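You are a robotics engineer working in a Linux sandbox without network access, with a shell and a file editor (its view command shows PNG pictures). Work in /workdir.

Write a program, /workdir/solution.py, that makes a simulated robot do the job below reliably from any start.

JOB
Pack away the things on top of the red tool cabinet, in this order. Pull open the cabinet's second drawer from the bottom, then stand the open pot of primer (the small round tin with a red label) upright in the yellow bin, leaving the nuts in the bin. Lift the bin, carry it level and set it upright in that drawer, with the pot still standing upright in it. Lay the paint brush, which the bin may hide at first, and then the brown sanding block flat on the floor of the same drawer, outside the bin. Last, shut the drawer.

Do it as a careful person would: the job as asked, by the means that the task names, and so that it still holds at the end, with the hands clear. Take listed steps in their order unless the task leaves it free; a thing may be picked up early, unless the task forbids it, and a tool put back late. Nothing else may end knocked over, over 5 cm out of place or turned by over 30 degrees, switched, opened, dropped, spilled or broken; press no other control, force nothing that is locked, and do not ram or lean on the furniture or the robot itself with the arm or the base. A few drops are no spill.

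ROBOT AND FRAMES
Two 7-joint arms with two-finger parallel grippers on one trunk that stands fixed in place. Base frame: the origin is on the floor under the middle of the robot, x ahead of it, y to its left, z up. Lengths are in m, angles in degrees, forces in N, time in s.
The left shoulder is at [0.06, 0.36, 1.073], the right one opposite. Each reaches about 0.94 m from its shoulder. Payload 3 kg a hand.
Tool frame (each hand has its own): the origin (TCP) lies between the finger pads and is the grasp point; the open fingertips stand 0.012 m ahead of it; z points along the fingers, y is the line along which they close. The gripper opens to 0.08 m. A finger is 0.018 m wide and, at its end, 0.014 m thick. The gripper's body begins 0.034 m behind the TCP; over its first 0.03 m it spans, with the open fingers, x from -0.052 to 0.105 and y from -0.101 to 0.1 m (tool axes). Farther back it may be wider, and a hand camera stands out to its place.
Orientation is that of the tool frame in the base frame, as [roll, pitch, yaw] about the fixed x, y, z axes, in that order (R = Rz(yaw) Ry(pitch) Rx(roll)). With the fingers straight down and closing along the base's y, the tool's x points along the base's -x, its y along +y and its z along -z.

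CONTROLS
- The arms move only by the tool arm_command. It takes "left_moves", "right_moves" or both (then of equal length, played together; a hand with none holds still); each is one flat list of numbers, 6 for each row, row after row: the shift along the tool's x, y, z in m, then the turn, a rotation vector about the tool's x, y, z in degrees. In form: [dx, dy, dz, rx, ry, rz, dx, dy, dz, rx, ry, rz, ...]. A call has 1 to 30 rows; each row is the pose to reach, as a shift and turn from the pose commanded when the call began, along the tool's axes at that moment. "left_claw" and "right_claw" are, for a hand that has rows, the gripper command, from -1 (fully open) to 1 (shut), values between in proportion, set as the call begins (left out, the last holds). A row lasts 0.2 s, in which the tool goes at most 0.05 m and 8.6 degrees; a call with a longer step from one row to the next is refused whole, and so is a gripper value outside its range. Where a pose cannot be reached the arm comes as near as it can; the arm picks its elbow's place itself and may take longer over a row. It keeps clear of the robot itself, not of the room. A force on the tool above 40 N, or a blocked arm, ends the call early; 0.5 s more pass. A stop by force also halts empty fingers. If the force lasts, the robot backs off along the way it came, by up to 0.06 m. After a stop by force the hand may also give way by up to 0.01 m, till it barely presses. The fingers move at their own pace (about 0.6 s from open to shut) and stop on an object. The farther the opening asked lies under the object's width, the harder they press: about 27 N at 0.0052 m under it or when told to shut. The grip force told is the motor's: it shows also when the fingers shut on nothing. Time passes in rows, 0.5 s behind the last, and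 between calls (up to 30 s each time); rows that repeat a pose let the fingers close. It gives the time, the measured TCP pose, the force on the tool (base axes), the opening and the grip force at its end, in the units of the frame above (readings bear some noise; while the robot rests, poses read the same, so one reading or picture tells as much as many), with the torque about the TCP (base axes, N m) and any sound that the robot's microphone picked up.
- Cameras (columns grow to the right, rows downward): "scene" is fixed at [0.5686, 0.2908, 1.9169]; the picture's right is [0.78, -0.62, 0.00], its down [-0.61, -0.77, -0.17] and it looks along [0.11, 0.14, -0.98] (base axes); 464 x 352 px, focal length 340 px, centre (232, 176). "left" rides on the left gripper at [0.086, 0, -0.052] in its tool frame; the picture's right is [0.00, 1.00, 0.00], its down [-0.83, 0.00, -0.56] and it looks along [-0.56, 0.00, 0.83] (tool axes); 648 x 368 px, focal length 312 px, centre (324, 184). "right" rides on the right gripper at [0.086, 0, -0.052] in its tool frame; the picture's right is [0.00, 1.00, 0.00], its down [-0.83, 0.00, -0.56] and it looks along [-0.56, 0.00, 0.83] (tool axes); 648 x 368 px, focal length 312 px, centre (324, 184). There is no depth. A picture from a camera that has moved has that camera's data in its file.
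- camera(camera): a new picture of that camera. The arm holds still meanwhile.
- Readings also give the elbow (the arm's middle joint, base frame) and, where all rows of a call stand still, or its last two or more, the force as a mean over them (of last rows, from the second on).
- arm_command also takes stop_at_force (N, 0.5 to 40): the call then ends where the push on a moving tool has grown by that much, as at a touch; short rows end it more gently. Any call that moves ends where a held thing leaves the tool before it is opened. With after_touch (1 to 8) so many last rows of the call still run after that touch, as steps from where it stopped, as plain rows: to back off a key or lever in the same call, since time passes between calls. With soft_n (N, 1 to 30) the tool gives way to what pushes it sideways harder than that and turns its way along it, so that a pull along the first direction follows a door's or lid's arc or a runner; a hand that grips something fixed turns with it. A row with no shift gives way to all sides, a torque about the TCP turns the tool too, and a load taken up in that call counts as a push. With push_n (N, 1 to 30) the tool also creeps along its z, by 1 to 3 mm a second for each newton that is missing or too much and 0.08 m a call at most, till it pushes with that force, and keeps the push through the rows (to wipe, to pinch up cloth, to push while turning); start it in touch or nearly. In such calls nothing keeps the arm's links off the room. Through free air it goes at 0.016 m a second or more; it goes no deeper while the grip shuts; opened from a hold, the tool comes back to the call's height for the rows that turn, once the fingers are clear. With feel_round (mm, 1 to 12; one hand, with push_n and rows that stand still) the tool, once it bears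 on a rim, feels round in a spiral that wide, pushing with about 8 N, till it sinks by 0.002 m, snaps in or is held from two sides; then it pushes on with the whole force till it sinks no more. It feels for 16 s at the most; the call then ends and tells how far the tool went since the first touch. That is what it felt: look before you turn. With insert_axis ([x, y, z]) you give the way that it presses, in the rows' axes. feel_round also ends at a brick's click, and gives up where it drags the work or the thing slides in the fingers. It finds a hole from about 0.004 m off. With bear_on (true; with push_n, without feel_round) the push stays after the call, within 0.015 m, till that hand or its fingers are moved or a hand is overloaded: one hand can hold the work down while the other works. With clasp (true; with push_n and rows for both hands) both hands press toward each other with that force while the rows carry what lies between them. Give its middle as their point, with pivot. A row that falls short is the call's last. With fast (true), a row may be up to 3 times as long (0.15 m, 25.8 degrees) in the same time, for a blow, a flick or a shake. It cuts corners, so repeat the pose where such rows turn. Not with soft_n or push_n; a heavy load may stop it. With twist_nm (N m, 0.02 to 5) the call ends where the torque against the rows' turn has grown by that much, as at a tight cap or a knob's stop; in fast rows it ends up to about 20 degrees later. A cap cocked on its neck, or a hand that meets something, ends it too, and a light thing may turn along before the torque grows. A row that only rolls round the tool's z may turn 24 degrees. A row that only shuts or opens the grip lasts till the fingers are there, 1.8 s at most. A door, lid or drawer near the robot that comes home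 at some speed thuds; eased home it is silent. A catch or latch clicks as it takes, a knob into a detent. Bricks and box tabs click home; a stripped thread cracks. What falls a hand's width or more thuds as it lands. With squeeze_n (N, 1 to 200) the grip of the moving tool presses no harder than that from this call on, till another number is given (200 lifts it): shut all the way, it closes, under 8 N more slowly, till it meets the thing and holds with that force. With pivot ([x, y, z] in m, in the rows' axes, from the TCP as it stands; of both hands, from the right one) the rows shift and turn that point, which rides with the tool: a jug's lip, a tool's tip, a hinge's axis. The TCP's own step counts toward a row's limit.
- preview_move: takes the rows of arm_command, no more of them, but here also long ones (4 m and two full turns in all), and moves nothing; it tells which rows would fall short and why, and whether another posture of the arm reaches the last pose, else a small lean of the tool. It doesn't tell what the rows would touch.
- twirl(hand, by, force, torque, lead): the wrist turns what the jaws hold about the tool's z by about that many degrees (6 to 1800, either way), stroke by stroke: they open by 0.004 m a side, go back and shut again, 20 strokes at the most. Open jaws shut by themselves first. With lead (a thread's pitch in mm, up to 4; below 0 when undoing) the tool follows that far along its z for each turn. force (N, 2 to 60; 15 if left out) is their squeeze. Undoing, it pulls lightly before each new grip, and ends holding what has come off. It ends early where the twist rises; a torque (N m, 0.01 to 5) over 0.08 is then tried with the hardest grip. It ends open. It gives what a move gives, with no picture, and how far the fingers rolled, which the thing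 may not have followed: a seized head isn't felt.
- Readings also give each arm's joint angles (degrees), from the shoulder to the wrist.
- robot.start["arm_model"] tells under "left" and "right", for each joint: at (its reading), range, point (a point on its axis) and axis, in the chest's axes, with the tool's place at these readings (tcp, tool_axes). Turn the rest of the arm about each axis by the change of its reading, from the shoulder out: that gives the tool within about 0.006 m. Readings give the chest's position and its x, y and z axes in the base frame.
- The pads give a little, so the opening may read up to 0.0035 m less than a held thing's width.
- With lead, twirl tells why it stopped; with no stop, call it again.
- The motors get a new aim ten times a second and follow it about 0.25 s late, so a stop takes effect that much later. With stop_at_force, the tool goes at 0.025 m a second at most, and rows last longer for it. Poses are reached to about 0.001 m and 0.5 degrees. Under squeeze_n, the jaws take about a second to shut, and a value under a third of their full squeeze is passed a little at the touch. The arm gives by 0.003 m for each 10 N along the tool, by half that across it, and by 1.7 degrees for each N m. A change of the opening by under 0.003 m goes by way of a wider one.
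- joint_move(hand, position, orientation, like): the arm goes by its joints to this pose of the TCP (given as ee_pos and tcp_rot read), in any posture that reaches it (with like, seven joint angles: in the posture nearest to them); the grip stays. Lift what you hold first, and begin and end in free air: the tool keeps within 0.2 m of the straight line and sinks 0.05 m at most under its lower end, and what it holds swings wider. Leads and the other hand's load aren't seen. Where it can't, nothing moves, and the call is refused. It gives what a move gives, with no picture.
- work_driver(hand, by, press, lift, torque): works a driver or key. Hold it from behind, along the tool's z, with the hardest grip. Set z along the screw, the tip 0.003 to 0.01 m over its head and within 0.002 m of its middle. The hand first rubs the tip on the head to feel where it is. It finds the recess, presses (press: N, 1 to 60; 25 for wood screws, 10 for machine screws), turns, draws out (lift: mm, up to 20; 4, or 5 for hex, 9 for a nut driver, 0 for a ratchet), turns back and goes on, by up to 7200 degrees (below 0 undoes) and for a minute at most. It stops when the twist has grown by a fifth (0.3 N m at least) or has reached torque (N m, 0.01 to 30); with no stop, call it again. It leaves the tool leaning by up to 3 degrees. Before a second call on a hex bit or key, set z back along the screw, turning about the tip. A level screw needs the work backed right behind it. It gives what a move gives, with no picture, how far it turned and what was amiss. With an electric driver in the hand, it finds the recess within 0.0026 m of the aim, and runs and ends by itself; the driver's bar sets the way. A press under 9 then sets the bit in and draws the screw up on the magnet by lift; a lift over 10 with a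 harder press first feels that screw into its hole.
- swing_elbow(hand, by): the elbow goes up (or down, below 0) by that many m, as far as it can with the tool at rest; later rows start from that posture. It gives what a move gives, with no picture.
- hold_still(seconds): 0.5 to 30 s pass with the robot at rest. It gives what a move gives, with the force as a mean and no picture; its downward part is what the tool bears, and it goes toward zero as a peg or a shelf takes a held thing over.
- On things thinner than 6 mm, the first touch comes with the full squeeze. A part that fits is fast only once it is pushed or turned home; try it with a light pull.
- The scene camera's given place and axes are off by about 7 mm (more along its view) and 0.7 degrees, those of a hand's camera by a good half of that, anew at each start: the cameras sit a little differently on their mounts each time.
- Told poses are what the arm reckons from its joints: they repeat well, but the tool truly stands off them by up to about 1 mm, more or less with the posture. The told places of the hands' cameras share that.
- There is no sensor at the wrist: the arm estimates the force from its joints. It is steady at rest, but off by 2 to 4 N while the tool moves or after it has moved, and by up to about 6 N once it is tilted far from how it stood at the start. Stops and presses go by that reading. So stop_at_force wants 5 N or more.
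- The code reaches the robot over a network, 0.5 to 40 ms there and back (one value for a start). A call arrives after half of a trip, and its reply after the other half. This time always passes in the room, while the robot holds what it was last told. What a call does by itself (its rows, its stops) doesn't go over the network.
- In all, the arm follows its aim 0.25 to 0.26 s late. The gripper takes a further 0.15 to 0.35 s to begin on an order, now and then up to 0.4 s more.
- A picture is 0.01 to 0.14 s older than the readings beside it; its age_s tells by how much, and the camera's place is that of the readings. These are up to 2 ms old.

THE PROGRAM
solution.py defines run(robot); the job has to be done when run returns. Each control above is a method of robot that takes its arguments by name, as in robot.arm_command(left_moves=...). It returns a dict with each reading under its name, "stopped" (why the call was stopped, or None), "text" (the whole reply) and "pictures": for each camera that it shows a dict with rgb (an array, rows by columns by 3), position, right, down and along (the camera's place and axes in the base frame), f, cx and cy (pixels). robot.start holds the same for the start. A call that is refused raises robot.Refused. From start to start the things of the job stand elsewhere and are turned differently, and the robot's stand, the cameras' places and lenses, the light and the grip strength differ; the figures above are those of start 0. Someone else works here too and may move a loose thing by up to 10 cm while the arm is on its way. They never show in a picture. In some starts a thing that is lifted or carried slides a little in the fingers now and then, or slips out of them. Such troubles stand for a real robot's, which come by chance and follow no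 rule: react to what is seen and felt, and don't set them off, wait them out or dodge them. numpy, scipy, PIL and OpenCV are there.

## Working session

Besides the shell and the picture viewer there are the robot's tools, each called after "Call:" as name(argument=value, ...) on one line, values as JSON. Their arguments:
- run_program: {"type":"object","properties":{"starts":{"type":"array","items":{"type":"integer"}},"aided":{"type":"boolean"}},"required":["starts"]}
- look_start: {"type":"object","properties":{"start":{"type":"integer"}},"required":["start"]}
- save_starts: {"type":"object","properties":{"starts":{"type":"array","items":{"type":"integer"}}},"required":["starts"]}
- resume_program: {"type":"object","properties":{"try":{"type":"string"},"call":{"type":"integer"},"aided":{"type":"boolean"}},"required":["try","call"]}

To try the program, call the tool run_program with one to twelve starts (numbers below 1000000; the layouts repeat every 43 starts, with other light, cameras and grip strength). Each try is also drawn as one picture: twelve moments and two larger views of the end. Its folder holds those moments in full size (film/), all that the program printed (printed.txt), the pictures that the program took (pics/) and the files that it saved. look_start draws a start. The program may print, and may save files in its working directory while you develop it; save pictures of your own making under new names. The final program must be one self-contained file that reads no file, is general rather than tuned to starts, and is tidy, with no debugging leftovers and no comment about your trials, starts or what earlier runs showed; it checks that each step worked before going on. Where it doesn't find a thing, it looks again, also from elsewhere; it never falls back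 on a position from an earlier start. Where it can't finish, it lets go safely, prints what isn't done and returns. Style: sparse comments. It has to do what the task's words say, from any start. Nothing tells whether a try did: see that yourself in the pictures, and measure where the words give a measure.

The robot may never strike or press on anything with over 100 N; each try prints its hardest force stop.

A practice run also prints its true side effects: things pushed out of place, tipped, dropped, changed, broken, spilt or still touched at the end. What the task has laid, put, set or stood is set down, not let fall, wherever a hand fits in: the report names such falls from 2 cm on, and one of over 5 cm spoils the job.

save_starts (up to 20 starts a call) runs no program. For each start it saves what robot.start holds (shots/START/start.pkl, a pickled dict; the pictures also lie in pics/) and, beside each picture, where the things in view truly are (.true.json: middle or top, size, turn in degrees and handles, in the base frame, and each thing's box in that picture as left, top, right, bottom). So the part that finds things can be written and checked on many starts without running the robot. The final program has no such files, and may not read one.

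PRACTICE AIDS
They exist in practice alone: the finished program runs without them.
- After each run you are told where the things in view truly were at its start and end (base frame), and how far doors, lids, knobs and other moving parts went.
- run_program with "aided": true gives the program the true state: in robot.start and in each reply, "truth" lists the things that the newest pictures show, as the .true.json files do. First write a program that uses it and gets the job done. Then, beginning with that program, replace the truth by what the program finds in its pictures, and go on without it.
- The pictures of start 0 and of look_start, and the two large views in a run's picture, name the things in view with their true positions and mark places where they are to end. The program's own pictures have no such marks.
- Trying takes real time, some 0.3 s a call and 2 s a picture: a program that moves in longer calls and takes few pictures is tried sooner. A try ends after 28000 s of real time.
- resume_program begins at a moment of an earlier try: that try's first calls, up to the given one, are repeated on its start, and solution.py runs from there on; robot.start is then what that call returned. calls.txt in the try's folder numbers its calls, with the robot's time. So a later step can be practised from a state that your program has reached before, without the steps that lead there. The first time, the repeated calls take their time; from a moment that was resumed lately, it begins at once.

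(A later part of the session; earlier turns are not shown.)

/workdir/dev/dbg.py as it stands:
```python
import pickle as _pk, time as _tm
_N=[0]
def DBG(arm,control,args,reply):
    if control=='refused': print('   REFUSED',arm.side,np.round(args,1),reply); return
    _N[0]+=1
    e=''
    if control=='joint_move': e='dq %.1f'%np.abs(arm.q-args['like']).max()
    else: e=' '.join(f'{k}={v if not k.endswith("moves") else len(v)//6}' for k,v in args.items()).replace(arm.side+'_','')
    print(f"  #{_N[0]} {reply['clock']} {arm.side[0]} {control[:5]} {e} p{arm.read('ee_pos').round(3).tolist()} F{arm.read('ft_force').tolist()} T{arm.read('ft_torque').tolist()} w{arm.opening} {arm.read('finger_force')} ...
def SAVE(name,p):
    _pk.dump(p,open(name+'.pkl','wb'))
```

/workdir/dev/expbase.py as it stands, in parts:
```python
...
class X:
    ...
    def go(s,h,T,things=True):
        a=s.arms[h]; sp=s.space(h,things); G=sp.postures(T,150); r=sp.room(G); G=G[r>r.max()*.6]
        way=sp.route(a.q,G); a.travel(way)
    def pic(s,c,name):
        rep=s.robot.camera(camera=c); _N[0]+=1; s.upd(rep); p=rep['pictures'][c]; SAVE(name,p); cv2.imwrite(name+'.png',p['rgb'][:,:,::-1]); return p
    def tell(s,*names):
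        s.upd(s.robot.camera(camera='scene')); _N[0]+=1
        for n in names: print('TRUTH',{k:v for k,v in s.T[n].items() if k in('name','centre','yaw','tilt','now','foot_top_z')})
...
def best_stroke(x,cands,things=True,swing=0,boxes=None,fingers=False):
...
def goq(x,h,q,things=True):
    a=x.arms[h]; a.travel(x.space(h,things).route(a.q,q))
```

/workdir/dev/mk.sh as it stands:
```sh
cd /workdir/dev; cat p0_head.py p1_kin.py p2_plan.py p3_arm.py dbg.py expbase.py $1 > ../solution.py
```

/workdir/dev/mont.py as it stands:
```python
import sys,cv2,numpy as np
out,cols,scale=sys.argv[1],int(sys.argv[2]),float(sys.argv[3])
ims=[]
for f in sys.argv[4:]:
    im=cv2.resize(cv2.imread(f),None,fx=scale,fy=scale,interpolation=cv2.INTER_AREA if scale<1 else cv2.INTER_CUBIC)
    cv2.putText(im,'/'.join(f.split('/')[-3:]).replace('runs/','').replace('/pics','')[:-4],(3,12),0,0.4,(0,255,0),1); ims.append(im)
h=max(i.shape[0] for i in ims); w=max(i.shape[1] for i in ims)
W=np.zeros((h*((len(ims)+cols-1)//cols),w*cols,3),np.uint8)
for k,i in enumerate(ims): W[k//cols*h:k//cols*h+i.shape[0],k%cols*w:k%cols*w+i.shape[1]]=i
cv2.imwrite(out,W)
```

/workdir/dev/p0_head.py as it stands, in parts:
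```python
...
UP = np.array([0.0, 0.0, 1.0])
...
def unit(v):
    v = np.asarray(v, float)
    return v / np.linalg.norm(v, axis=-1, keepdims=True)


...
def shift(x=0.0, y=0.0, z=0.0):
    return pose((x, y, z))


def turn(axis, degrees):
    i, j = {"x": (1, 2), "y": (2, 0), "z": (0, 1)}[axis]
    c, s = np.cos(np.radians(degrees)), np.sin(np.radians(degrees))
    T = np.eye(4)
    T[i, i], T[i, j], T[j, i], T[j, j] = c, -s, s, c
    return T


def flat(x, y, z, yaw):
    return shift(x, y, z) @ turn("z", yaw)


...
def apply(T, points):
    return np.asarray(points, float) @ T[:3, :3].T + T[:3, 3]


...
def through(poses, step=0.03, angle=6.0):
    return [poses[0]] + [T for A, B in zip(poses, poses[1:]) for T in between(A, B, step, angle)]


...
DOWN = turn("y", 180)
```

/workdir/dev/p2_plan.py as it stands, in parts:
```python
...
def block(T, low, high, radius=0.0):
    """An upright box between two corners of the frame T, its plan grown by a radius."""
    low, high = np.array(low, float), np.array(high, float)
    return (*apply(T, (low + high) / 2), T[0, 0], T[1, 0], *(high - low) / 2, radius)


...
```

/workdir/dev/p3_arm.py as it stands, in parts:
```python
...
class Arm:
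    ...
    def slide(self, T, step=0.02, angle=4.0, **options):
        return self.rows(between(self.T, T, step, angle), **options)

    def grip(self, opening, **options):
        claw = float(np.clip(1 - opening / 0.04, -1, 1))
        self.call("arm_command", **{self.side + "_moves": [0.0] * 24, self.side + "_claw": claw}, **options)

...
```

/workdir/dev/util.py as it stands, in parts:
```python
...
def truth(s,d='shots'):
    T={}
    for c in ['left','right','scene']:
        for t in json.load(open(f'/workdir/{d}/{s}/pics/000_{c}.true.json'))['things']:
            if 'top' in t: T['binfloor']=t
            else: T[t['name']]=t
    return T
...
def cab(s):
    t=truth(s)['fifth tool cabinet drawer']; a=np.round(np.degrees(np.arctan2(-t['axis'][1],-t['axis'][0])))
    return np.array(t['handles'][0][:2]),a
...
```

View /workdir/dev/m0.png

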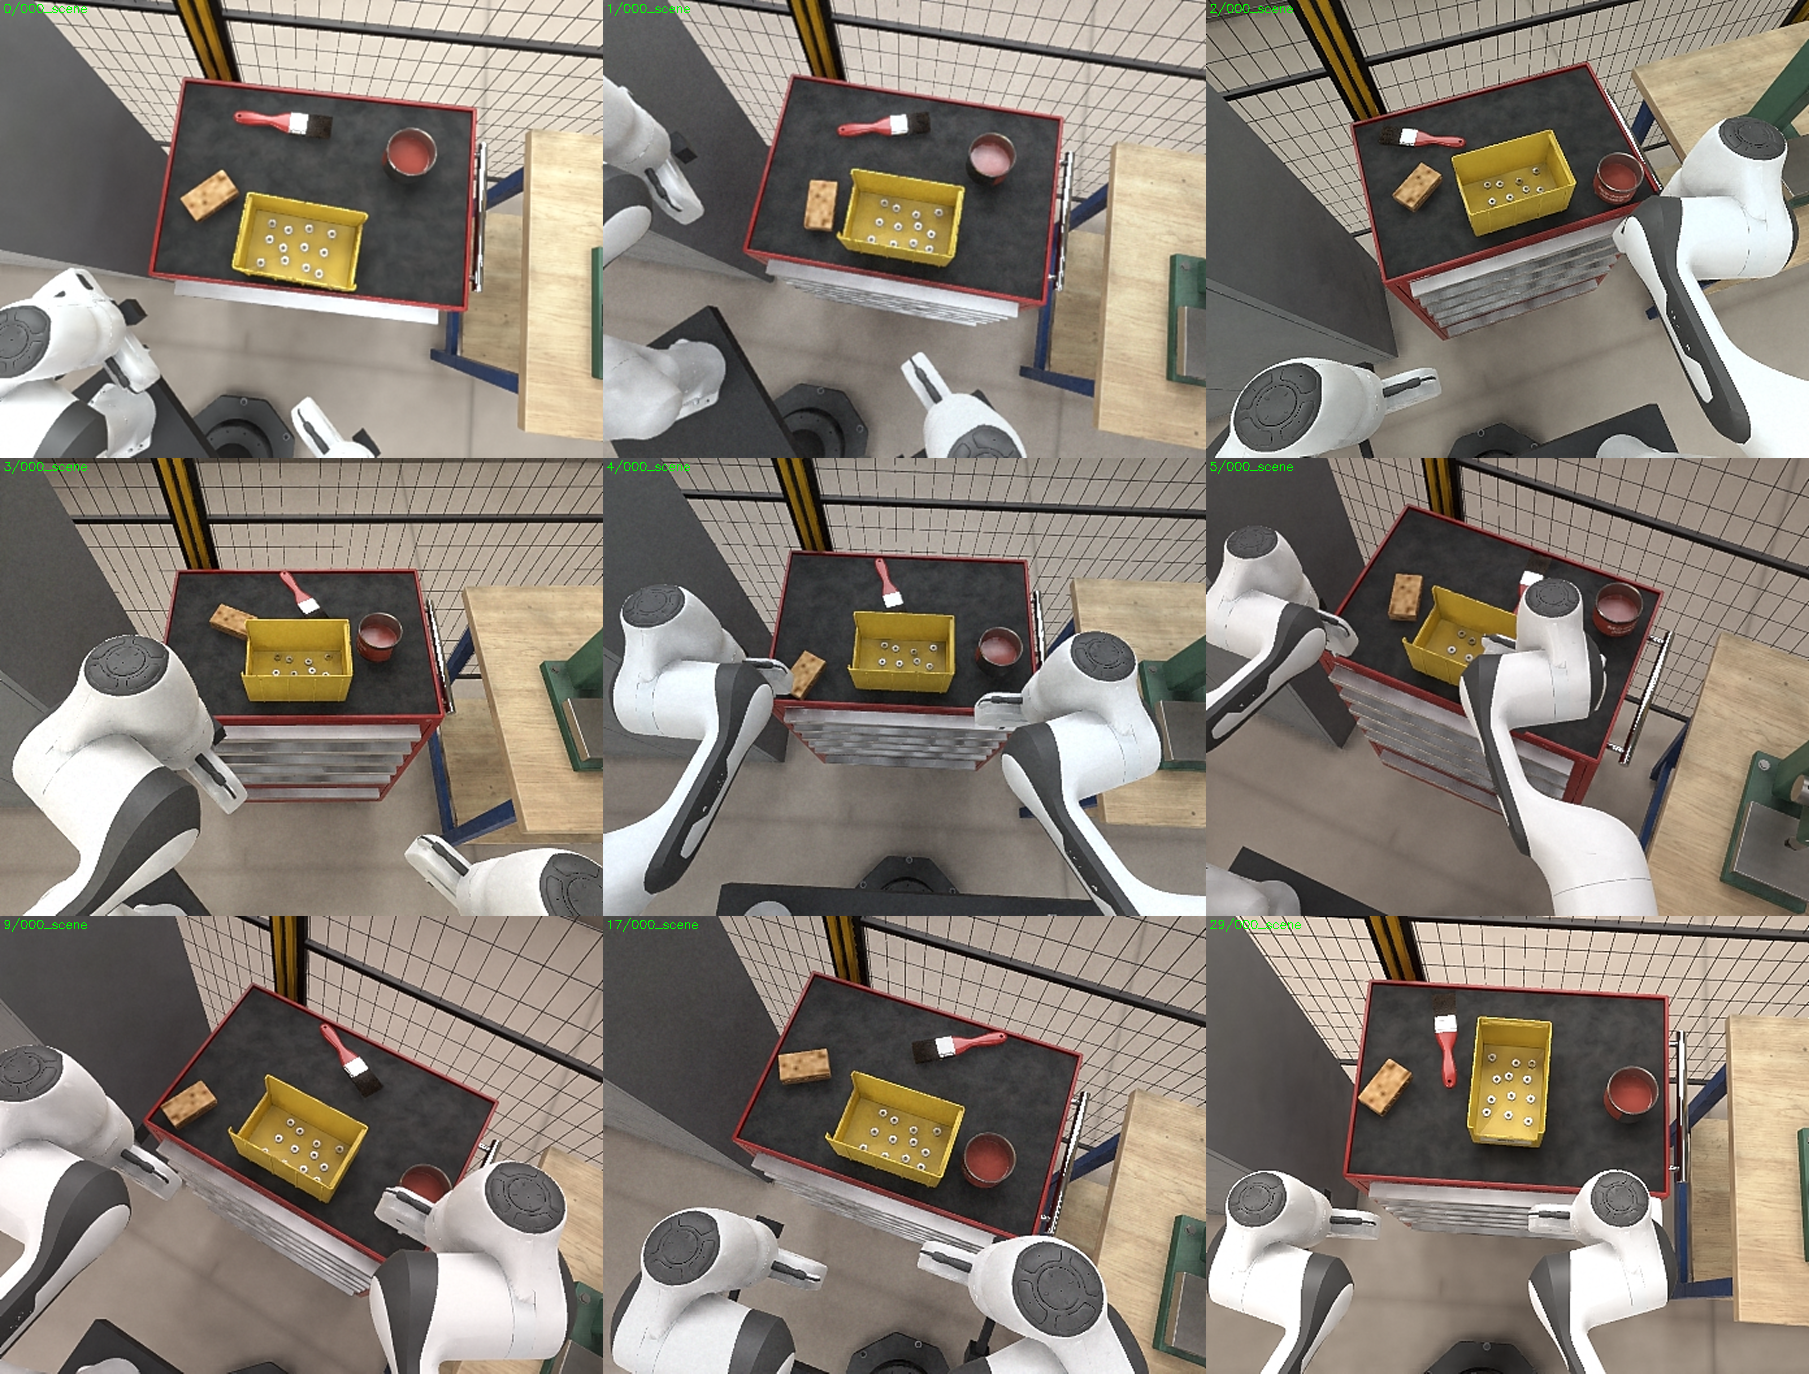

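```bash
cd /workdir; python dev/mont.py dev/m0.png 3 1 runs/008_start4/{a,b,c,d,e,f}.png runs/008_start4/pics/045_scene.png runs/011_start36/{a,d,g,h,i}.png; ls runs/009_start4 runs/011_start36; python - <<'E'
import sys; sys.path.insert(0,'dev')
from util import *
for s in range(43):
    T=truth(s); o,a=cab(s); c,sn=np.cos(np.radians(a)),np.sin(np.radians(a))
    def cc(n):
        if n not in T: return 'none'
        p=np.array(T[n]['centre'][:2])-o; w=np.array(T[n]['centre'][:2])
        return '%5.2f %5.2f %4d (%.2f %.2f)'%(c*p[0]+sn*p[1],-sn*p[0]+c*p[1],(T[n]['yaw']-a+180)%360-180,np.hypot(*(w-[.06,.36])),np.hypot(*(w-[.06,-.36])))
    print(s,o,int(a),'|',cc('primer pot'),'|',cc('nut bin'),'|',cc('paint brush'),'|',cc('sanding block'))
E
```

```text
runs/009_start4:
a.pkl
a.png
b.pkl
b.png
c.pkl
c.png
calls.txt
film
film.png
pics
printed.txt
solution.py

runs/011_start36:
a.pkl
a.png
b.pkl
b.png
c.pkl
c.png
calls.txt
d.pkl
d.png
e.pkl
e.png
f.pkl
f.png
film
film.png
g.pkl
g.png
h.pkl
h.png
i.pkl
i.png
pics
printed.txt
solution.py
0 [0.571 0.288] 45 |  0.35 -0.19 -100 (0.89 1.17) |  0.13  0.02   -4 (0.58 0.95) |  0.41  0.09  -91 (0.79 1.24) |  0.22  0.23  133 (0.56 1.09)
1 [0.571 0.218] 45 |  0.33 -0.17 -129 (0.87 1.11) |  0.15 -0.00 -180 (0.62 0.92) |  0.39  0.08  -74 (0.75 1.17) |  0.17  0.19    5 (0.51 0.97)
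2 [ 0.558 -0.3  ] 0 |  0.10 -0.24   53 (1.08 0.63) |  0.15  0.00 -180 (0.93 0.65) |  0.38  0.17   65 (1.01 0.91) |  0.24  0.21  -53 (0.87 0.79)
3 [0.571 0.43 ] 45 |  0.23 -0.20    3 (0.82 1.15) |  0.15 -0.00 -180 (0.64 1.09) |  0.38 -0.02 -150 (0.86 1.32) |  0.30  0.16   65 (0.73 1.27)
4 [0.558 0.05 ] 0 |  0.18 -0.24 -101 (0.87 0.70) |  0.15  0.00 -180 (0.72 0.77) |  0.37  0.04 -160 (0.90 0.98) |  0.10  0.24  -27 (0.61 0.89)
5 [0.558 0.15 ] 0 |  0.38 -0.26  131 (0.99 0.91) |  0.15  0.00 -180 (0.68 0.83) |  0.36 -0.04    4 (0.90 0.98) |  0.23  0.21   18 (0.73 1.02)
6 [0.608 0.1  ] 0 |  0.11 -0.27 -138 (0.85 0.69) |  0.15  0.00 -180 (0.75 0.84) |  0.34  0.21  -94 (0.89 1.11) |  0.23  0.25   67 (0.77 1.05)
7 [0.558 0.25 ] 0 |  0.29 -0.27  -67 (0.88 0.86) |  0.16  0.02 -164 (0.66 0.91) |  0.39  0.05  122 (0.89 1.11) |  0.22  0.23  -51 (0.73 1.11)
8 [ 0.508 -0.1  ] 0 |  0.37 -0.23 -147 (1.07 0.82) |  0.15  0.00 -180 (0.76 0.65) |  0.38 -0.01   56 (0.95 0.87) |  0.23  0.27   95 (0.70 0.86)
9 [0.558 0.25 ] 0 |  0.19 -0.27  -99 (0.79 0.77) |  0.15  0.00 -180 (0.66 0.89) |  0.41  0.02 -117 (0.92 1.11) |  0.12  0.27  -22 (0.64 1.07)
10 [0.558 0.15 ] 0 |  0.25 -0.27   40 (0.89 0.79) |  0.16 -0.03 -149 (0.70 0.81) |  0.40  0.02 -103 (0.92 1.04) |  0.17  0.21 -127 (0.67 0.98)
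11 [ 0.558 -0.05 ] 0 |  0.11 -0.23   -5 (0.89 0.61) |  0.15  0.00 -180 (0.77 0.72) |  0.29 -0.20   -6 (0.99 0.80) |  0.23  0.21  113 (0.75 0.89)
12 [ 0.558 -0.05 ] 0 |  0.21 -0.28   -6 (0.99 0.71) |  0.15  0.00 -180 (0.77 0.72) |  0.33  0.21 -118 (0.86 0.98) |  0.13  0.25   35 (0.64 0.84)
13 [0.536 0.253] 45 |  0.10 -0.20   93 (0.71 0.87) |  0.15  0.00 -180 (0.58 0.93) |  0.34 -0.05   71 (0.75 1.11) |  0.28  0.22   44 (0.57 1.10)
14 [0.571 0.147] 45 |  0.29 -0.27   60 (0.92 1.04) |  0.15 -0.00 -180 (0.63 0.87) |  0.42  0.04  -88 (0.78 1.14) |  0.36  0.26 -145 (0.63 1.11)
15 [0.571 0.218] 45 |  0.34 -0.24  -66 (0.92 1.12) |  0.15 -0.00 -180 (0.62 0.92) |  0.39  0.07  102 (0.76 1.16) |  0.31  0.27  118 (0.60 1.13)
16 [0.508 0.1  ] 0 |  0.31 -0.13   66 (0.86 0.83) |  0.15  0.00 -180 (0.65 0.76) |  0.34  0.00 -180 (0.83 0.91) |  0.30  0.17  -94 (0.76 0.98)
17 [0.558 0.25 ] 0 |  0.16 -0.20   20 (0.73 0.78) |  0.15  0.00 -180 (0.66 0.89) |  0.42 -0.06  121 (0.93 1.07) |  0.24  0.25  118 (0.76 1.14)
18 [ 0.558 -0.25 ] 0 |  0.11 -0.28  -49 (1.08 0.63) |  0.15  0.04 -174 (0.86 0.66) |  0.37 -0.02 -111 (1.07 0.87) |  0.12  0.28  -13 (0.70 0.73)
19 [0.642 0.218] 45 |  0.11 -0.20  129 (0.83 0.95) |  0.16  0.11   -5 (0.62 0.99) |  0.34  0.05   89 (0.79 1.16) |  0.28  0.30 -176 (0.63 1.14)
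20 [0.558 0.15 ] 0 |  0.15 -0.22  -65 (0.78 0.71) |  0.15  0.00 -180 (0.68 0.83) |  0.37 -0.06  -89 (0.91 0.98) |  0.22  0.22 -169 (0.72 1.03)
21 [0.608 0.1  ] 0 |  0.12 -0.27  103 (0.86 0.69) |  0.15  0.00 -180 (0.75 0.84) |  0.37  0.13  -74 (0.92 1.09) |  0.22  0.23 -143 (0.77 1.03)
22 [0.501 0.501] 45 |  0.18 -0.27   -8 (0.77 1.10) |  0.15  0.00 -180 (0.60 1.11) |  0.38 -0.06  -50 (0.83 1.32) |  0.29  0.20    6 (0.70 1.31)
23 [ 0.558 -0.25 ] 0 |  0.36 -0.26  -28 (1.22 0.87) |  0.16 -0.06   -5 (0.94 0.66) |  0.39  0.13   78 (1.00 0.92) |  0.15  0.27   -2 (0.74 0.75)
24 [0.558 0.05 ] 0 |  0.30 -0.27  174 (0.98 0.81) |  0.15  0.00 -180 (0.72 0.77) |  0.35  0.11  -47 (0.87 0.99) |  0.11  0.25 -109 (0.61 0.90)
25 [0.508 0.2  ] 0 |  0.37 -0.27 -145 (0.93 0.87) |  0.15  0.00 -180 (0.62 0.82) |  0.43 -0.00   97 (0.89 1.04) |  0.31  0.18   36 (0.76 1.06)
26 [ 0.558 -0.25 ] 0 |  0.30 -0.24 -164 (1.17 0.81) |  0.15  0.00 -180 (0.89 0.66) |  0.34  0.17  -69 (0.95 0.89) |  0.11  0.19   59 (0.74 0.68)
27 [ 0.558 -0.25 ] 0 |  0.17 -0.24 -169 (1.08 0.68) |  0.17 -0.03   68 (0.93 0.68) |  0.41 -0.00  107 (1.10 0.92) |  0.14  0.27  138 (0.73 0.75)
28 [0.508 0.3  ] 0 |  0.27 -0.26 -127 (0.79 0.82) |  0.15  0.00 -180 (0.60 0.89) |  0.45 -0.03   99 (0.90 1.09) |  0.17  0.27 -138 (0.65 1.12)
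29 [ 0.558 -0.05 ] 0 |  0.24 -0.25  -53 (0.99 0.74) |  0.24  0.00  -91 (0.84 0.80) |  0.35  0.15    9 (0.89 0.97) |  0.23  0.27  149 (0.74 0.93)
30 [0.558 0.25 ] 0 |  0.29 -0.15    3 (0.83 0.91) |  0.15  0.00 -180 (0.66 0.89) |  0.33  0.07   63 (0.82 1.07) |  0.24  0.27 -101 (0.76 1.15)
31 [ 0.558 -0.15 ] 0 |  0.10 -0.25  -94 (0.96 0.60) |  0.15  0.00 -180 (0.83 0.68) |  0.34 -0.14 -131 (1.06 0.84) |  0.22  0.23   64 (0.77 0.84)
32 [ 0.558 -0.3  ] 0 |  0.21 -0.25  -79 (1.15 0.73) |  0.15  0.00 -180 (0.93 0.65) |  0.40 -0.16  125 (1.21 0.90) |  0.24  0.22  121 (0.86 0.79)
33 [0.558 0.05 ] 0 |  0.33 -0.14 -101 (0.95 0.88) |  0.15  0.00 -180 (0.72 0.77) |  0.38  0.04 -165 (0.91 0.98) |  0.10  0.29 -177 (0.60 0.92)
34 [0.571 0.218] 45 |  0.30 -0.26  -92 (0.91 1.09) |  0.15 -0.00 -180 (0.62 0.92) |  0.34  0.05   48 (0.73 1.12) |  0.31  0.22  -84 (0.62 1.12)
35 [0.558 0.05 ] 0 |  0.30 -0.24  -62 (0.98 0.82) |  0.17 -0.01  159 (0.74 0.78) |  0.33  0.19   88 (0.83 1.02) |  0.22  0.23 -135 (0.72 0.96)
36 [0.558 0.25 ] 0 |  0.12 -0.25  -18 (0.71 0.71) |  0.15  0.00 -180 (0.66 0.89) |  0.37 -0.06  128 (0.88 1.03) |  0.27  0.22  160 (0.78 1.13)
37 [ 0.558 -0.05 ] 0 |  0.37 -0.20  111 (1.06 0.88) |  0.17 -0.04   -2 (0.81 0.72) |  0.37 -0.04    0 (0.98 0.91) |  0.28  0.23  -62 (0.80 0.94)
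38 [0.608 0.1  ] 0 |  0.20 -0.24 -100 (0.90 0.78) |  0.21 -0.05  -88 (0.82 0.86) |  0.35  0.15   73 (0.90 1.09) |  0.20  0.18  175 (0.76 0.99)
39 [0.558 0.15 ] 0 |  0.10 -0.23  -76 (0.74 0.66) |  0.15  0.00 -180 (0.68 0.83) |  0.34 -0.02   75 (0.87 0.97) |  0.30  0.28 -163 (0.80 1.12)
40 [ 0.558 -0.05 ] 0 |  0.16 -0.21   57 (0.90 0.66) |  0.19  0.01   93 (0.80 0.76) |  0.39 -0.07  110 (1.01 0.92) |  0.19  0.21 -133 (0.71 0.86)
41 [ 0.558 -0.05 ] 0 |  0.37 -0.21  178 (1.07 0.87) |  0.15  0.00 -180 (0.77 0.72) |  0.35  0.22  -82 (0.87 1.00) |  0.21  0.24 -180 (0.72 0.90)
42 [0.558 0.05 ] 0 |  0.25 -0.22    1 (0.92 0.77) |  0.15  0.00 -180 (0.72 0.77) |  0.35  0.15  -66 (0.87 1.02) |  0.15  0.20   80 (0.66 0.89)
```

View /workdir/dev/m0.png

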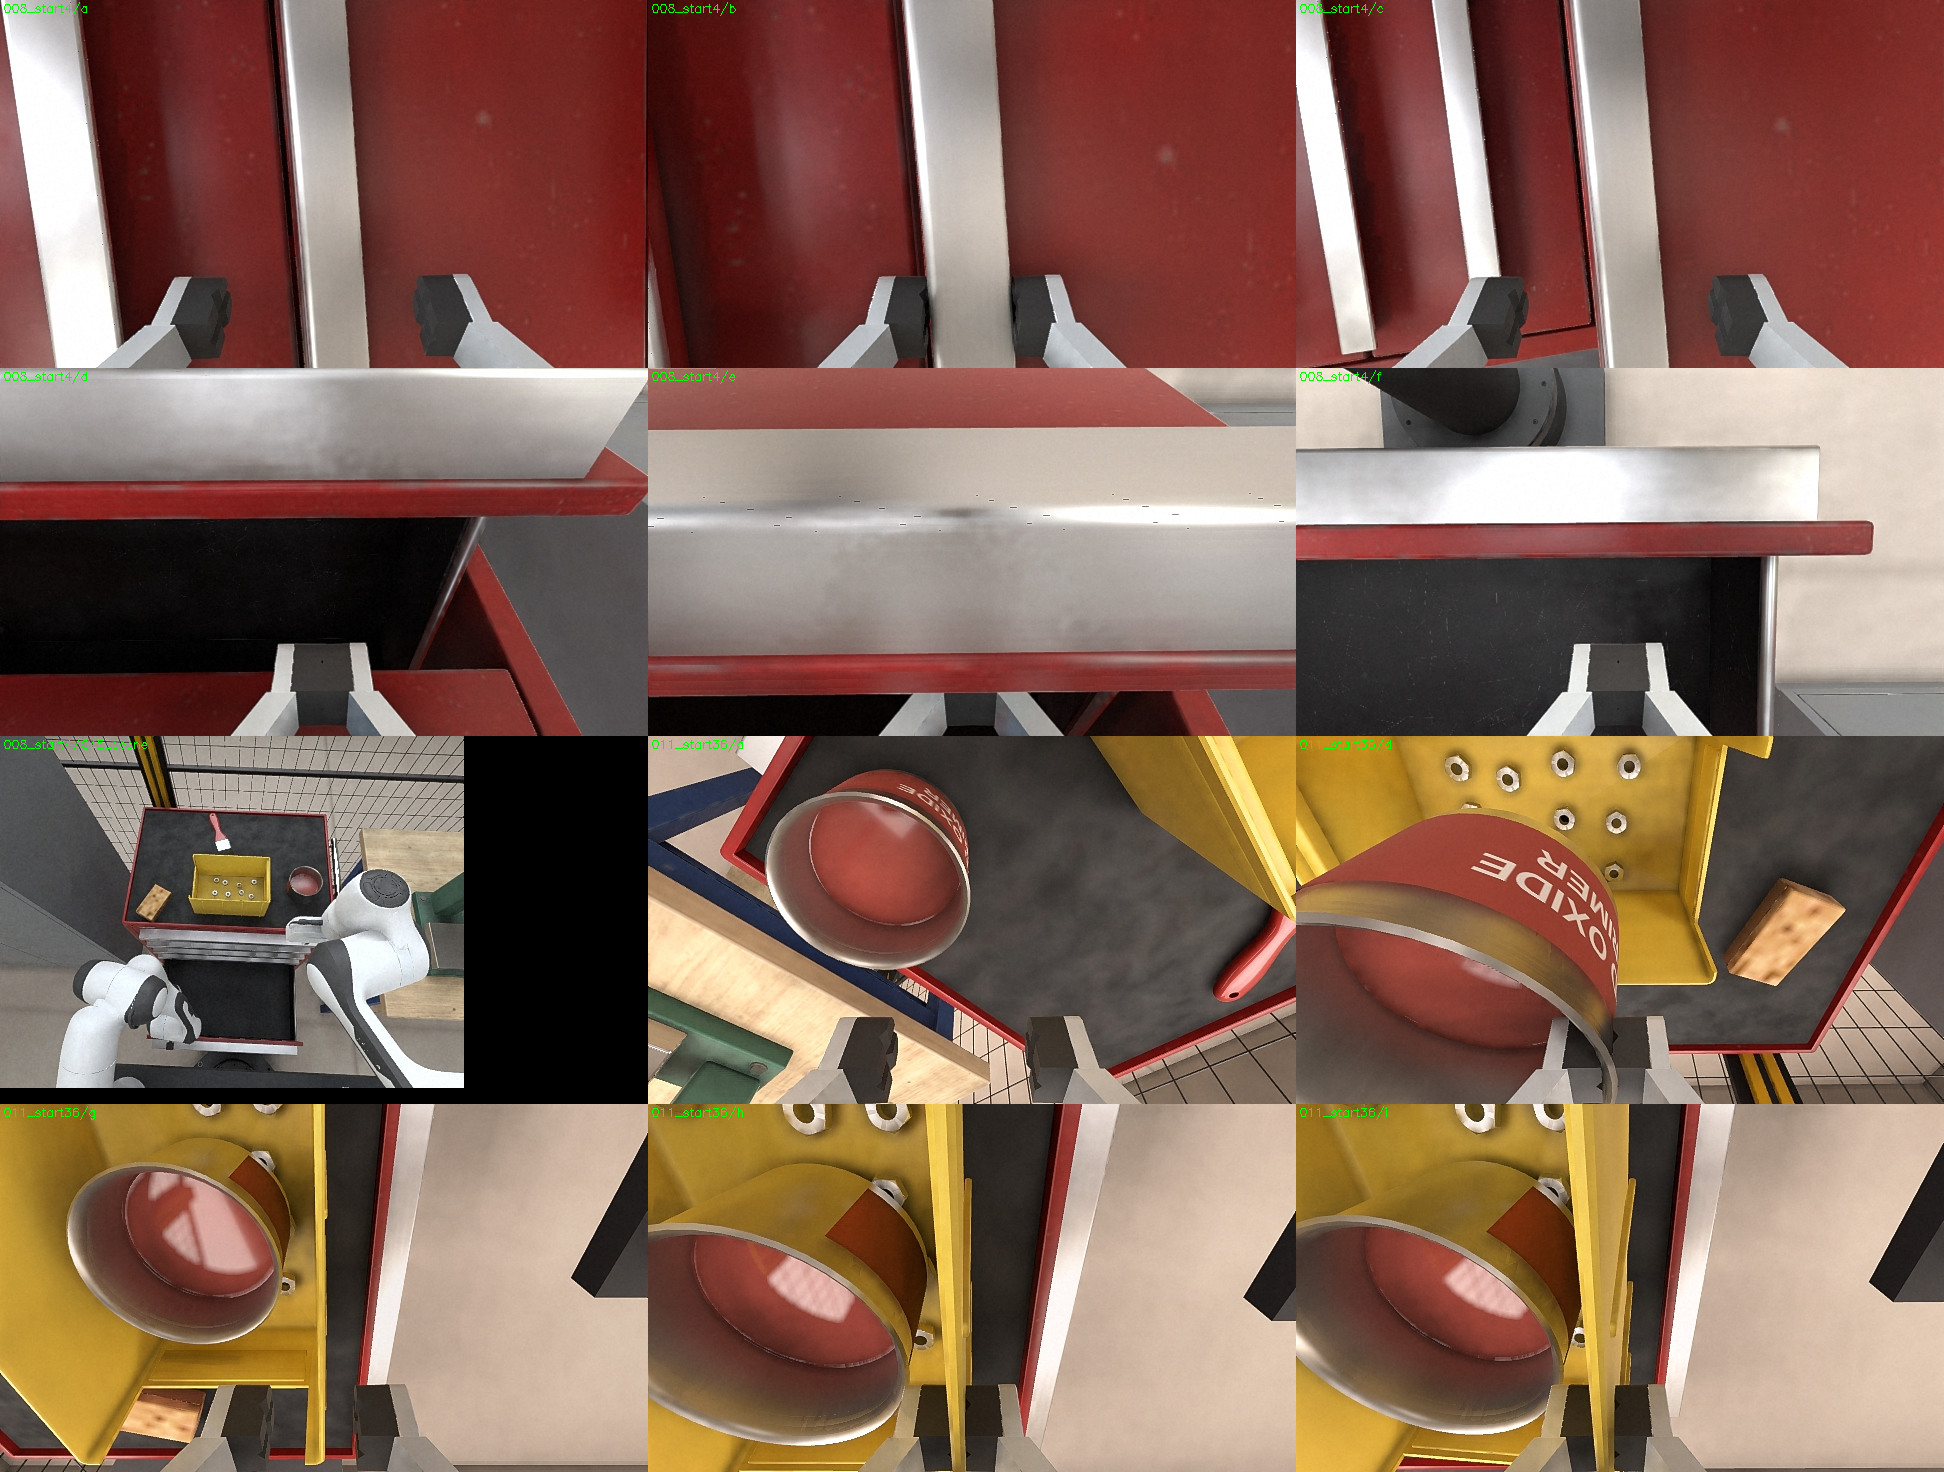

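```bash
cd /workdir; sh dev/mk.sh e5.py; cat runs/011_start36/printed.txt | cut -c1-260 | tail -45
```

```text
  #7 11.6 l joint dq 3.6 p[0.66, 0.126, 1.204] F[0.0, 0.0, 1.4] T[0.05, 0.01, -0.04] w0.04 0.1 q[12, 17, 12, 77, -6, 87, -11] 
  #8 12.8 l joint dq 0.2 p[0.71, 0.036, 1.128] F[0.5, 0.5, 0.2] T[0.05, -0.02, -0.14] w0.04 0.1 q[20, 36, 10, 60, -6, 86, -16] 
  #10 18.2 l arm_c moves=5 stop_at_force=10 p[0.711, 0.035, 1.028] F[0.0, 0.3, 0.0] T[-0.03, 0.05, 0.06] w0.04 0.0 q[19, 36, 10, 74, -6, 71, -16] 
  #11 20.1 l arm_c moves=4 claw=1.0 p[0.711, 0.034, 1.029] F[2.5, -1.4, 1.6] T[-0.34, 0.35, 0.13] w0.0028 28.9 q[19, 36, 11, 73, -6, 71, -16] 
TRUTH {'name': 'primer pot', 'centre': [0.675, 0.001, 0.997], 'yaw': -19.0, 'tilt': 0, 'foot_top_z': [0.96, 1.035]}
  #14 21.4 l arm_c moves=3 p[0.71, 0.036, 1.056] F[0.0, 0.5, -3.1] T[0.07, -0.13, -0.25] w0.0028 29.4 q[20, 35, 10, 72, -7, 74, -15] 
TRUTH {'name': 'primer pot', 'centre': [0.675, 0.003, 1.023], 'yaw': -19.0, 'tilt': 3, 'foot_top_z': [0.983, 1.063]}
  #17 22.5 l hold_ seconds=0.5 p[0.71, 0.036, 1.057] F[-0.8, -0.1, -3.0] T[0.15, -0.2, -0.17] w0.0028 29.2 q[20, 35, 10, 71, -7, 74, -15] 
  #18 24.5 l arm_c moves=7 p[0.711, 0.036, 1.189] F[0.6, 1.3, -4.5] T[0.04, 0.04, -0.16] w0.0028 29.1 q[22, 42, 10, 39, -7, 99, -16] 
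TRUTH {'name': 'primer pot', 'centre': [0.676, 0.003, 1.156], 'yaw': -19.0, 'tilt': 2, 'foot_top_z': [1.117, 1.195]}
  #20 30.1 l hold_ seconds=5 p[0.711, 0.036, 1.188] F[-1.2, -0.9, -3.8] T[0.24, -0.21, -0.25] w0.0028 28.3 q[22, 42, 10, 38, -7, 99, -16] 
TRUTH {'name': 'primer pot', 'centre': [0.676, 0.003, 1.155], 'yaw': -19.0, 'tilt': 2, 'foot_top_z': [1.116, 1.194]}
  #22 31.4 l joint dq 0.2 p[0.73, 0.161, 1.193] F[-0.2, -0.7, -3.4] T[0.38, -0.23, -0.2] w0.0028 28.8 q[13, 30, 6, 58, -4, 92, -5] 
  #23 32.8 l joint dq 2.1 p[0.71, 0.299, 1.186] F[0.9, 0.3, -4.5] T[0.11, 0.1, -0.13] w0.0028 29.0 q[5, 18, 0, 78, 0, 84, 6] 
TRUTH {'name': 'primer pot', 'centre': [0.708, 0.251, 1.153], 'yaw': 26.0, 'tilt': 2, 'foot_top_z': [1.114, 1.193]}
  #26 34.9 l arm_c moves=7 p[0.711, 0.299, 1.058] F[0.3, 0.7, -3.3] T[0.28, -0.07, 0.16] w0.0028 28.7 q[5, 19, 0, 95, 0, 66, 5] 
TRUTH {'name': 'primer pot', 'centre': [0.709, 0.25, 1.025], 'yaw': 26.0, 'tilt': 2, 'foot_top_z': [0.986, 1.064]}
  #29 36.7 l arm_c moves=2 stop_at_force=6 p[0.71, 0.299, 1.041] F[1.0, 0.5, -1.8] T[0.11, 0.02, 0.04] w0.0028 28.7 q[5, 19, 0, 97, 1, 64, 5] stopped in row 2 (left hand): the force on the tool changed by as much as was asked; the commanded pose now lies on th
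TRUTH {'name': 'primer pot', 'centre': [0.708, 0.25, 1.01], 'yaw': 26.0, 'tilt': 1, 'foot_top_z': [0.972, 1.047]}
  #31 38.4 l arm_c moves=4 claw=0.375 p[0.71, 0.298, 1.042] F[1.1, 1.2, 1.0] T[0.08, 0.11, -0.14] w0.0248 0.1 q[5, 20, 0, 97, 0, 64, 6] 
TRUTH {'name': 'primer pot', 'centre': [0.708, 0.251, 1.009], 'yaw': 26.0, 'tilt': 0, 'foot_top_z': [0.972, 1.046]}
TRUTH {'name': 'nut bin', 'centre': [0.71, 0.25, 1.022], 'yaw': -180.0, 'tilt': 0, 'foot_top_z': [0.96, 1.085]}
  #34 40.1 l arm_c moves=5 p[0.71, 0.299, 1.138] F[-0.3, 0.4, -0.1] T[-0.1, -0.05, -0.05] w0.0248 0.1 q[5, 17, 0, 86, 0, 77, 6] 
  #35 41.6 l joint dq 2.4 p[0.688, 0.282, 1.138] F[1.0, 0.3, 0.9] T[0.08, 0.15, -0.05] w0.0248 0.1 q[9, 13, -2, 92, 0, 75, 37] 
  #36 43.1 l joint dq 4.2 p[0.664, 0.265, 1.136] F[1.2, -0.3, 0.6] T[0.09, 0.05, -0.07] w0.0248 0.0 q[12, 9, -3, 97, 1, 74, 69] 
  #37 44.7 l joint dq 5.1 p[0.638, 0.25, 1.133] F[1.6, -0.2, 0.4] T[0.07, 0.18, -0.24] w0.0248 0.0 q[14, 5, -4, 103, 0, 72, 100] 
  #39 47.7 l arm_c moves=4 stop_at_force=10 p[0.639, 0.25, 1.072] F[-0.2, 0.9, -0.4] T[-0.08, -0.09, -0.05] w0.0248 0.1 q[14, 7, -3, 109, 1, 64, 100] 
  #40 49.7 l arm_c moves=4 claw=1.0 p[0.639, 0.25, 1.072] F[0.6, 0.4, -0.3] T[-0.14, -0.41, -0.08] w0.0032 28.5 q[14, 7, -3, 110, 0, 63, 100] 
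TRUTH {'name': 'primer pot', 'centre': [0.71, 0.251, 1.009], 'yaw': 26.0, 'tilt': 0, 'foot_top_z': [0.972, 1.046]}
TRUTH {'name': 'nut bin', 'centre': [0.712, 0.25, 1.022], 'yaw': 180.0, 'tilt': 0, 'foot_top_z': [0.96, 1.085]}
  #43 50.9 l arm_c moves=3 p[0.639, 0.25, 1.08] F[1.3, 0.1, -6.2] T[0.34, 0.5, -0.2] w0.003 28.7 q[14, 7, -3, 108, 1, 66, 100] 
TRUTH {'name': 'primer pot', 'centre': [0.706, 0.251, 1.013], 'yaw': 26.0, 'tilt': 3, 'foot_top_z': [0.972, 1.054]}
TRUTH {'name': 'nut bin', 'centre': [0.709, 0.25, 1.026], 'yaw': 180.0, 'tilt': 3, 'foot_top_z': [0.96, 1.093]}
  #45 52.2 l arm_c moves=3 p[0.639, 0.25, 1.096] F[0.8, 0.7, -8.0] T[0.01, 0.56, -0.11] w0.0036 28.6 q[14, 6, -3, 108, 0, 66, 101] 
TRUTH {'name': 'primer pot', 'centre': [0.705, 0.252, 1.028], 'yaw': 26.0, 'tilt': 4, 'foot_top_z': [0.986, 1.07]}
TRUTH {'name': 'nut bin', 'centre': [0.709, 0.251, 1.041], 'yaw': -180.0, 'tilt': 4, 'foot_top_z': [0.974, 1.109]}
  #47 53.2 l arm_c moves=2 p[0.639, 0.25, 1.103] F[-0.4, 0.5, -8.6] T[-0.08, 0.56, -0.18] w0.0036 29.0 q[14, 6, -3, 106, 0, 68, 101] 
TRUTH {'name': 'primer pot', 'centre': [0.704, 0.251, 1.034], 'yaw': 26.0, 'tilt': 5, 'foot_top_z': [0.992, 1.077]}
TRUTH {'name': 'nut bin', 'centre': [0.708, 0.25, 1.047], 'yaw': -180.0, 'tilt': 5, 'foot_top_z': [0.979, 1.116]}
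  #49 54.8 l arm_c moves=5 p[0.639, 0.251, 1.123] F[0.4, -1.2, -8.2] T[0.24, 0.71, -0.18] w0.0036 29.3 q[14, 5, -3, 104, 1, 70, 100] 
TRUTH {'name': 'primer pot', 'centre': [0.704, 0.252, 1.054], 'yaw': 26.0, 'tilt': 5, 'foot_top_z': [1.012, 1.097]}
TRUTH {'name': 'nut bin', 'centre': [0.708, 0.251, 1.067], 'yaw': -180.0, 'tilt': 5, 'foot_top_z': [0.998, 1.136]}
  #52 60.5 l hold_ seconds=5 p[0.639, 0.251, 1.123] F[0.8, -0.9, -8.4] T[0.17, 0.75, -0.19] w0.0038 28.7 q[14, 5, -3, 104, 1, 70, 100] 
TRUTH {'name': 'primer pot', 'centre': [0.704, 0.252, 1.054], 'yaw': 26.0, 'tilt': 5, 'foot_top_z': [1.011, 1.096]}
TRUTH {'name': 'nut bin', 'centre': [0.708, 0.251, 1.067], 'yaw': -180.0, 'tilt': 5, 'foot_top_z': [0.997, 1.136]}
```

Call:
run_program(starts=[6], aided=true)

```text
start 6: the program crashed; ended at 15 s after 9 calls; force stops 0; side effects: nut bin is still touched; picture: runs/014_start6/film.png
truly, at the start (base frame, m): fifth tool cabinet drawer middle [0.765, 0.1, 0.433], slid to 0.0 (shut 0.0, open 0.375); primer pot middle [0.723, -0.165, 0.997], turned -138.0 degrees; nut bin top [0.76, 0.1, 0.964], turned -180.0 degrees; nut bin middle [0.76, 0.1, 1.022], turned -180.0 degrees; paint brush middle [0.948, 0.314, 0.968], turned -94.0 degrees; sanding block middle [0.834, 0.352, 0.975], turned 67.0 degrees; nut middle [0.726, 0.067, 0.968], turned 54.0 degrees; nut middle [0.753, 0.031, 0.968], turned 16.0 degrees; nut middle [0.766, 0.064, 0.968], turned 42.0 degrees; nut middle [0.757, 0.108, 0.968], turned 42.0 degrees; nut middle [0.806, 0.022, 0.968], turned 41.0 degrees; nut middle [0.792, 0.072, 0.968], turned 26.0 degrees; nut middle [0.799, 0.12, 0.968], turned 14.0 degrees; nut middle [0.807, 0.149, 0.968], turned 51.0 degrees
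truly, at the end (base frame, m): fifth tool cabinet drawer middle [0.765, 0.1, 0.433], slid to 0.0 (shut 0.0, open 0.375); primer pot middle [0.723, -0.165, 0.997], turned -138.0 degrees; nut bin top [0.761, 0.1, 0.964], turned -180.0 degrees; nut bin middle [0.761, 0.1, 1.022], turned -180.0 degrees; paint brush middle [0.948, 0.314, 0.968], turned -94.0 degrees; sanding block middle [0.834, 0.352, 0.975], turned 67.0 degrees; nut middle [0.808, 0.149, 0.968], turned 51.0 degrees; nut middle [0.761, 0.151, 0.968], turned 1.0 degrees; nut middle [0.793, 0.072, 0.968], turned 26.0 degrees; nut middle [0.767, 0.063, 0.968], turned 43.0 degrees; nut middle [0.807, 0.022, 0.968], turned 41.0 degrees; top tool cabinet drawer middle [0.771, 0.1, 0.872], slid to 0.0 (shut 0.0, open 0.375); nut middle [0.754, 0.031, 0.968], turned 16.0 degrees; second tool cabinet drawer middle [0.771, 0.1, 0.779], slid to 0.0 (shut 0.0, open 0.375); third tool cabinet drawer middle [0.771, 0.1, 0.685], slid to 0.0 (shut 0.0, open 0.375)
truly, parts that move: fifth tool cabinet drawer slides from 0 (shut) to 375 (open) mm: 0 at the start, 0 to 0 on the way, 0 at the end; top tool cabinet drawer slides from 0 (shut) to 375 (open) mm: 0 at the start, 0 to 0 on the way, 0 at the end; second tool cabinet drawer slides from 0 (shut) to 375 (open) mm: 0 at the start, 0 to 0 on the way, 0 at the end; third tool cabinet drawer slides from 0 (shut) to 375 (open) mm: 0 at the start, 0 to 0 on the way, 0 at the end
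, -0.15, -0.03] w0.0801 0.1 q[26, -35, -3, 119, -4, 96, 25] 
  #3 4.8 r joint dq 0.4 p[0.3, -0.299, 1.25] F[0.7, 1.1, -0.3] T[-0.27, 0.13, -0.21] w0.0801 0.0 q[24, -55, -6, 137, -4, 98, 20] 
9 of 9 [(np.float64(0.12), 'left', (50, 0)), (np.float64(0.13), 'left', (50, -10)), (np.float64(0.13), 'left', (50, 10)), (np.float64(0.13), 'left', (45, 0)), (np.float64(0.14), 'left', (45, 10))]
[[ 0.64 -0.1   0.76  0.94]
 [-0.07 -0.99 -0.08  0.27]
 [ 0.77  0.   -0.64  0.99]
 [ 0.    0.    0.    1.  ]] [[   5.   49.    1.   73.   -2.    8. -178.]
 [   5.   51.    1.   71.   -2.    8. -178.]
 [   5.   54.    1.   69.   -2.    7. -178.]
 [   5.   47.    1.   81.   -2.    2. -178.]
 [   5.   42.    0.   91.   -3.   -2. -178.]]
  #4 7.3 l arm_c moves=4 claw=1.0 p[0.494, 0.294, 1.204] F[-0.3, 0.1, -0.7] T[0.07, -0.04, 0.02] w0.0 23.4 q[4, -22, 4, 122, 2, 80, 7] 
  #5 8.9 l joint dq 3.4 p[0.609, 0.286, 1.193] F[-1.9, -0.9, 0.5] T[0.1, -0.24, 0.05] w0.0 23.4 q[7, -8, 0, 112, 0, 66, -29] 
  #6 10.5 l joint dq 3.3 p[0.716, 0.279, 1.168] F[-1.6, -0.4, 1.1] T[-0.09, -0.24, -0.06] w0.0 23.3 q[7, 6, 0, 103, 0, 51, -68] 
  #7 12.0 l joint dq 1.0 p[0.808, 0.275, 1.131] F[-1.3, 0.4, 0.6] T[-0.06, -0.21, -0.07] w0.0 23.5 q[4, 20, 3, 93, -1, 37, -104] 
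  #8 13.6 l joint dq 1.6 p[0.881, 0.272, 1.08] F[-2.8, -0.3, 1.6] T[0.12, -0.29, -0.08] w0.0 23.6 q[6, 34, 0, 83, 0, 23, -142] 
  #9 15.0 l joint dq 17.1 p[0.911, 0.27, 1.053] F[-2.3, 1.3, 0.1] T[-0.16, -0.35, -0.19] w0.0 23.3 q[5, 42, 1, 78, -1, 15, -161] stopped (left hand): the arm was blocked (forearm on something outside); the commanded pose is now the measured one
Traceback (most recent call last):
  File "solution.py", line 545, in run
    goq(x,h,qs[0]); x.pic(h,'a'); a.slide(shift(z=.008)@G); a.slide(shift(z=-.008)@G,stop_at_force=5,step=.004); x.pic(h,'b'); x.tell('paint brush')
    ~~~^^^^^^^^^^^
  File "solution.py", line 528, in goq
    a=x.arms[h]; a.travel(x.space(h,things).route(a.q,q))
                 ~~~~~~~~^^^^^^^^^^^^^^^^^^^^^^^^^^^^^^^^
  File "solution.py", line 462, in travel
    raise Trouble(f"the {self.side} arm was stopped: {stopped}")
<run_path>.Trouble: the left arm was stopped: stopped (left hand): the arm was blocked (forearm on something outside); the commanded pose is now the measured one
```

```bash
cd /workdir; cat > dev/e5.py <<'E'
def run(robot):
    x=X(robot); C=x.C
    t=x.T['paint brush']; B=flat(*t['centre'][:2],.96,t['yaw'])
    h='left' if np.hypot(*(B[:2,3]-[.06,.36]))<np.hypot(*(B[:2,3]-[.06,-.36])) else 'right'; a=x.arms[h]
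    o='left' if h=='right' else 'right'
    x.go(o,flat(.3,-.3 if o=='right' else .3,1.25,0)@DOWN)
    b=x.T['nut bin']; k=x.T['sanding block']; x.extra=[block(flat(*b['centre'][:2],0,b['yaw']),(-.08,-.125,.96),(.08,.125,1.095)),block(flat(*k['centre'][:2],0,k['yaw']),(-.06,-.035,.96),(.06,.035,.995))]
    for part,hz in ((.043,.016),(-.065,.017),(.085,.012)):
      t=x.T['paint brush']; B=flat(*t['centre'][:2],.96,t['yaw'])
      p=apply(B,(part,0,hz)); d=p-a.kin.shoulder; az=np.degrees(np.arctan2(d[1],d[0]))
      c=[]
      for tilt in (10,20,30):
        for da in (-30,0,30):
          G=flat(*p,az+da)@turn('y',180-tilt)@turn('z',180)@shift(.009,0,-.012)
          back=-unit([d[0],d[1],0])
          c.append((h,through([shift(*(UP*.03))@G,G,shift(*(back*.02))@G]),(tilt,da,G)))
      r=best_stroke(x,[(u,v,w[:2]) for u,v,w in c]); _,h,path,qs,info=r[0]; G=[w[2] for u,v,w in c if w[:2]==info][0]
      a.grip(0)
      goq(x,h,qs[0]); x.pic(h,'a'); a.slide(shift(z=.008)@G); a.slide(shift(z=-.012)@G,stop_at_force=5,step=.004); x.pic(h,'b'); x.tell('paint brush')
      for k in range(1):
        a.slide(shift(*(back*.02))@a.T,step=.005,push_n=6,insert_axis=(a.T[:3,:3].T@-UP).tolist()); x.tell('paint brush')
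      x.pic(h,'c%d'%(hz*1000)); a.slide(shift(z=.04)@a.T); x.pic(h,'d'); x.tell('paint brush')
E
sh dev/mk.sh e5.py
```

```text
(no output)
```

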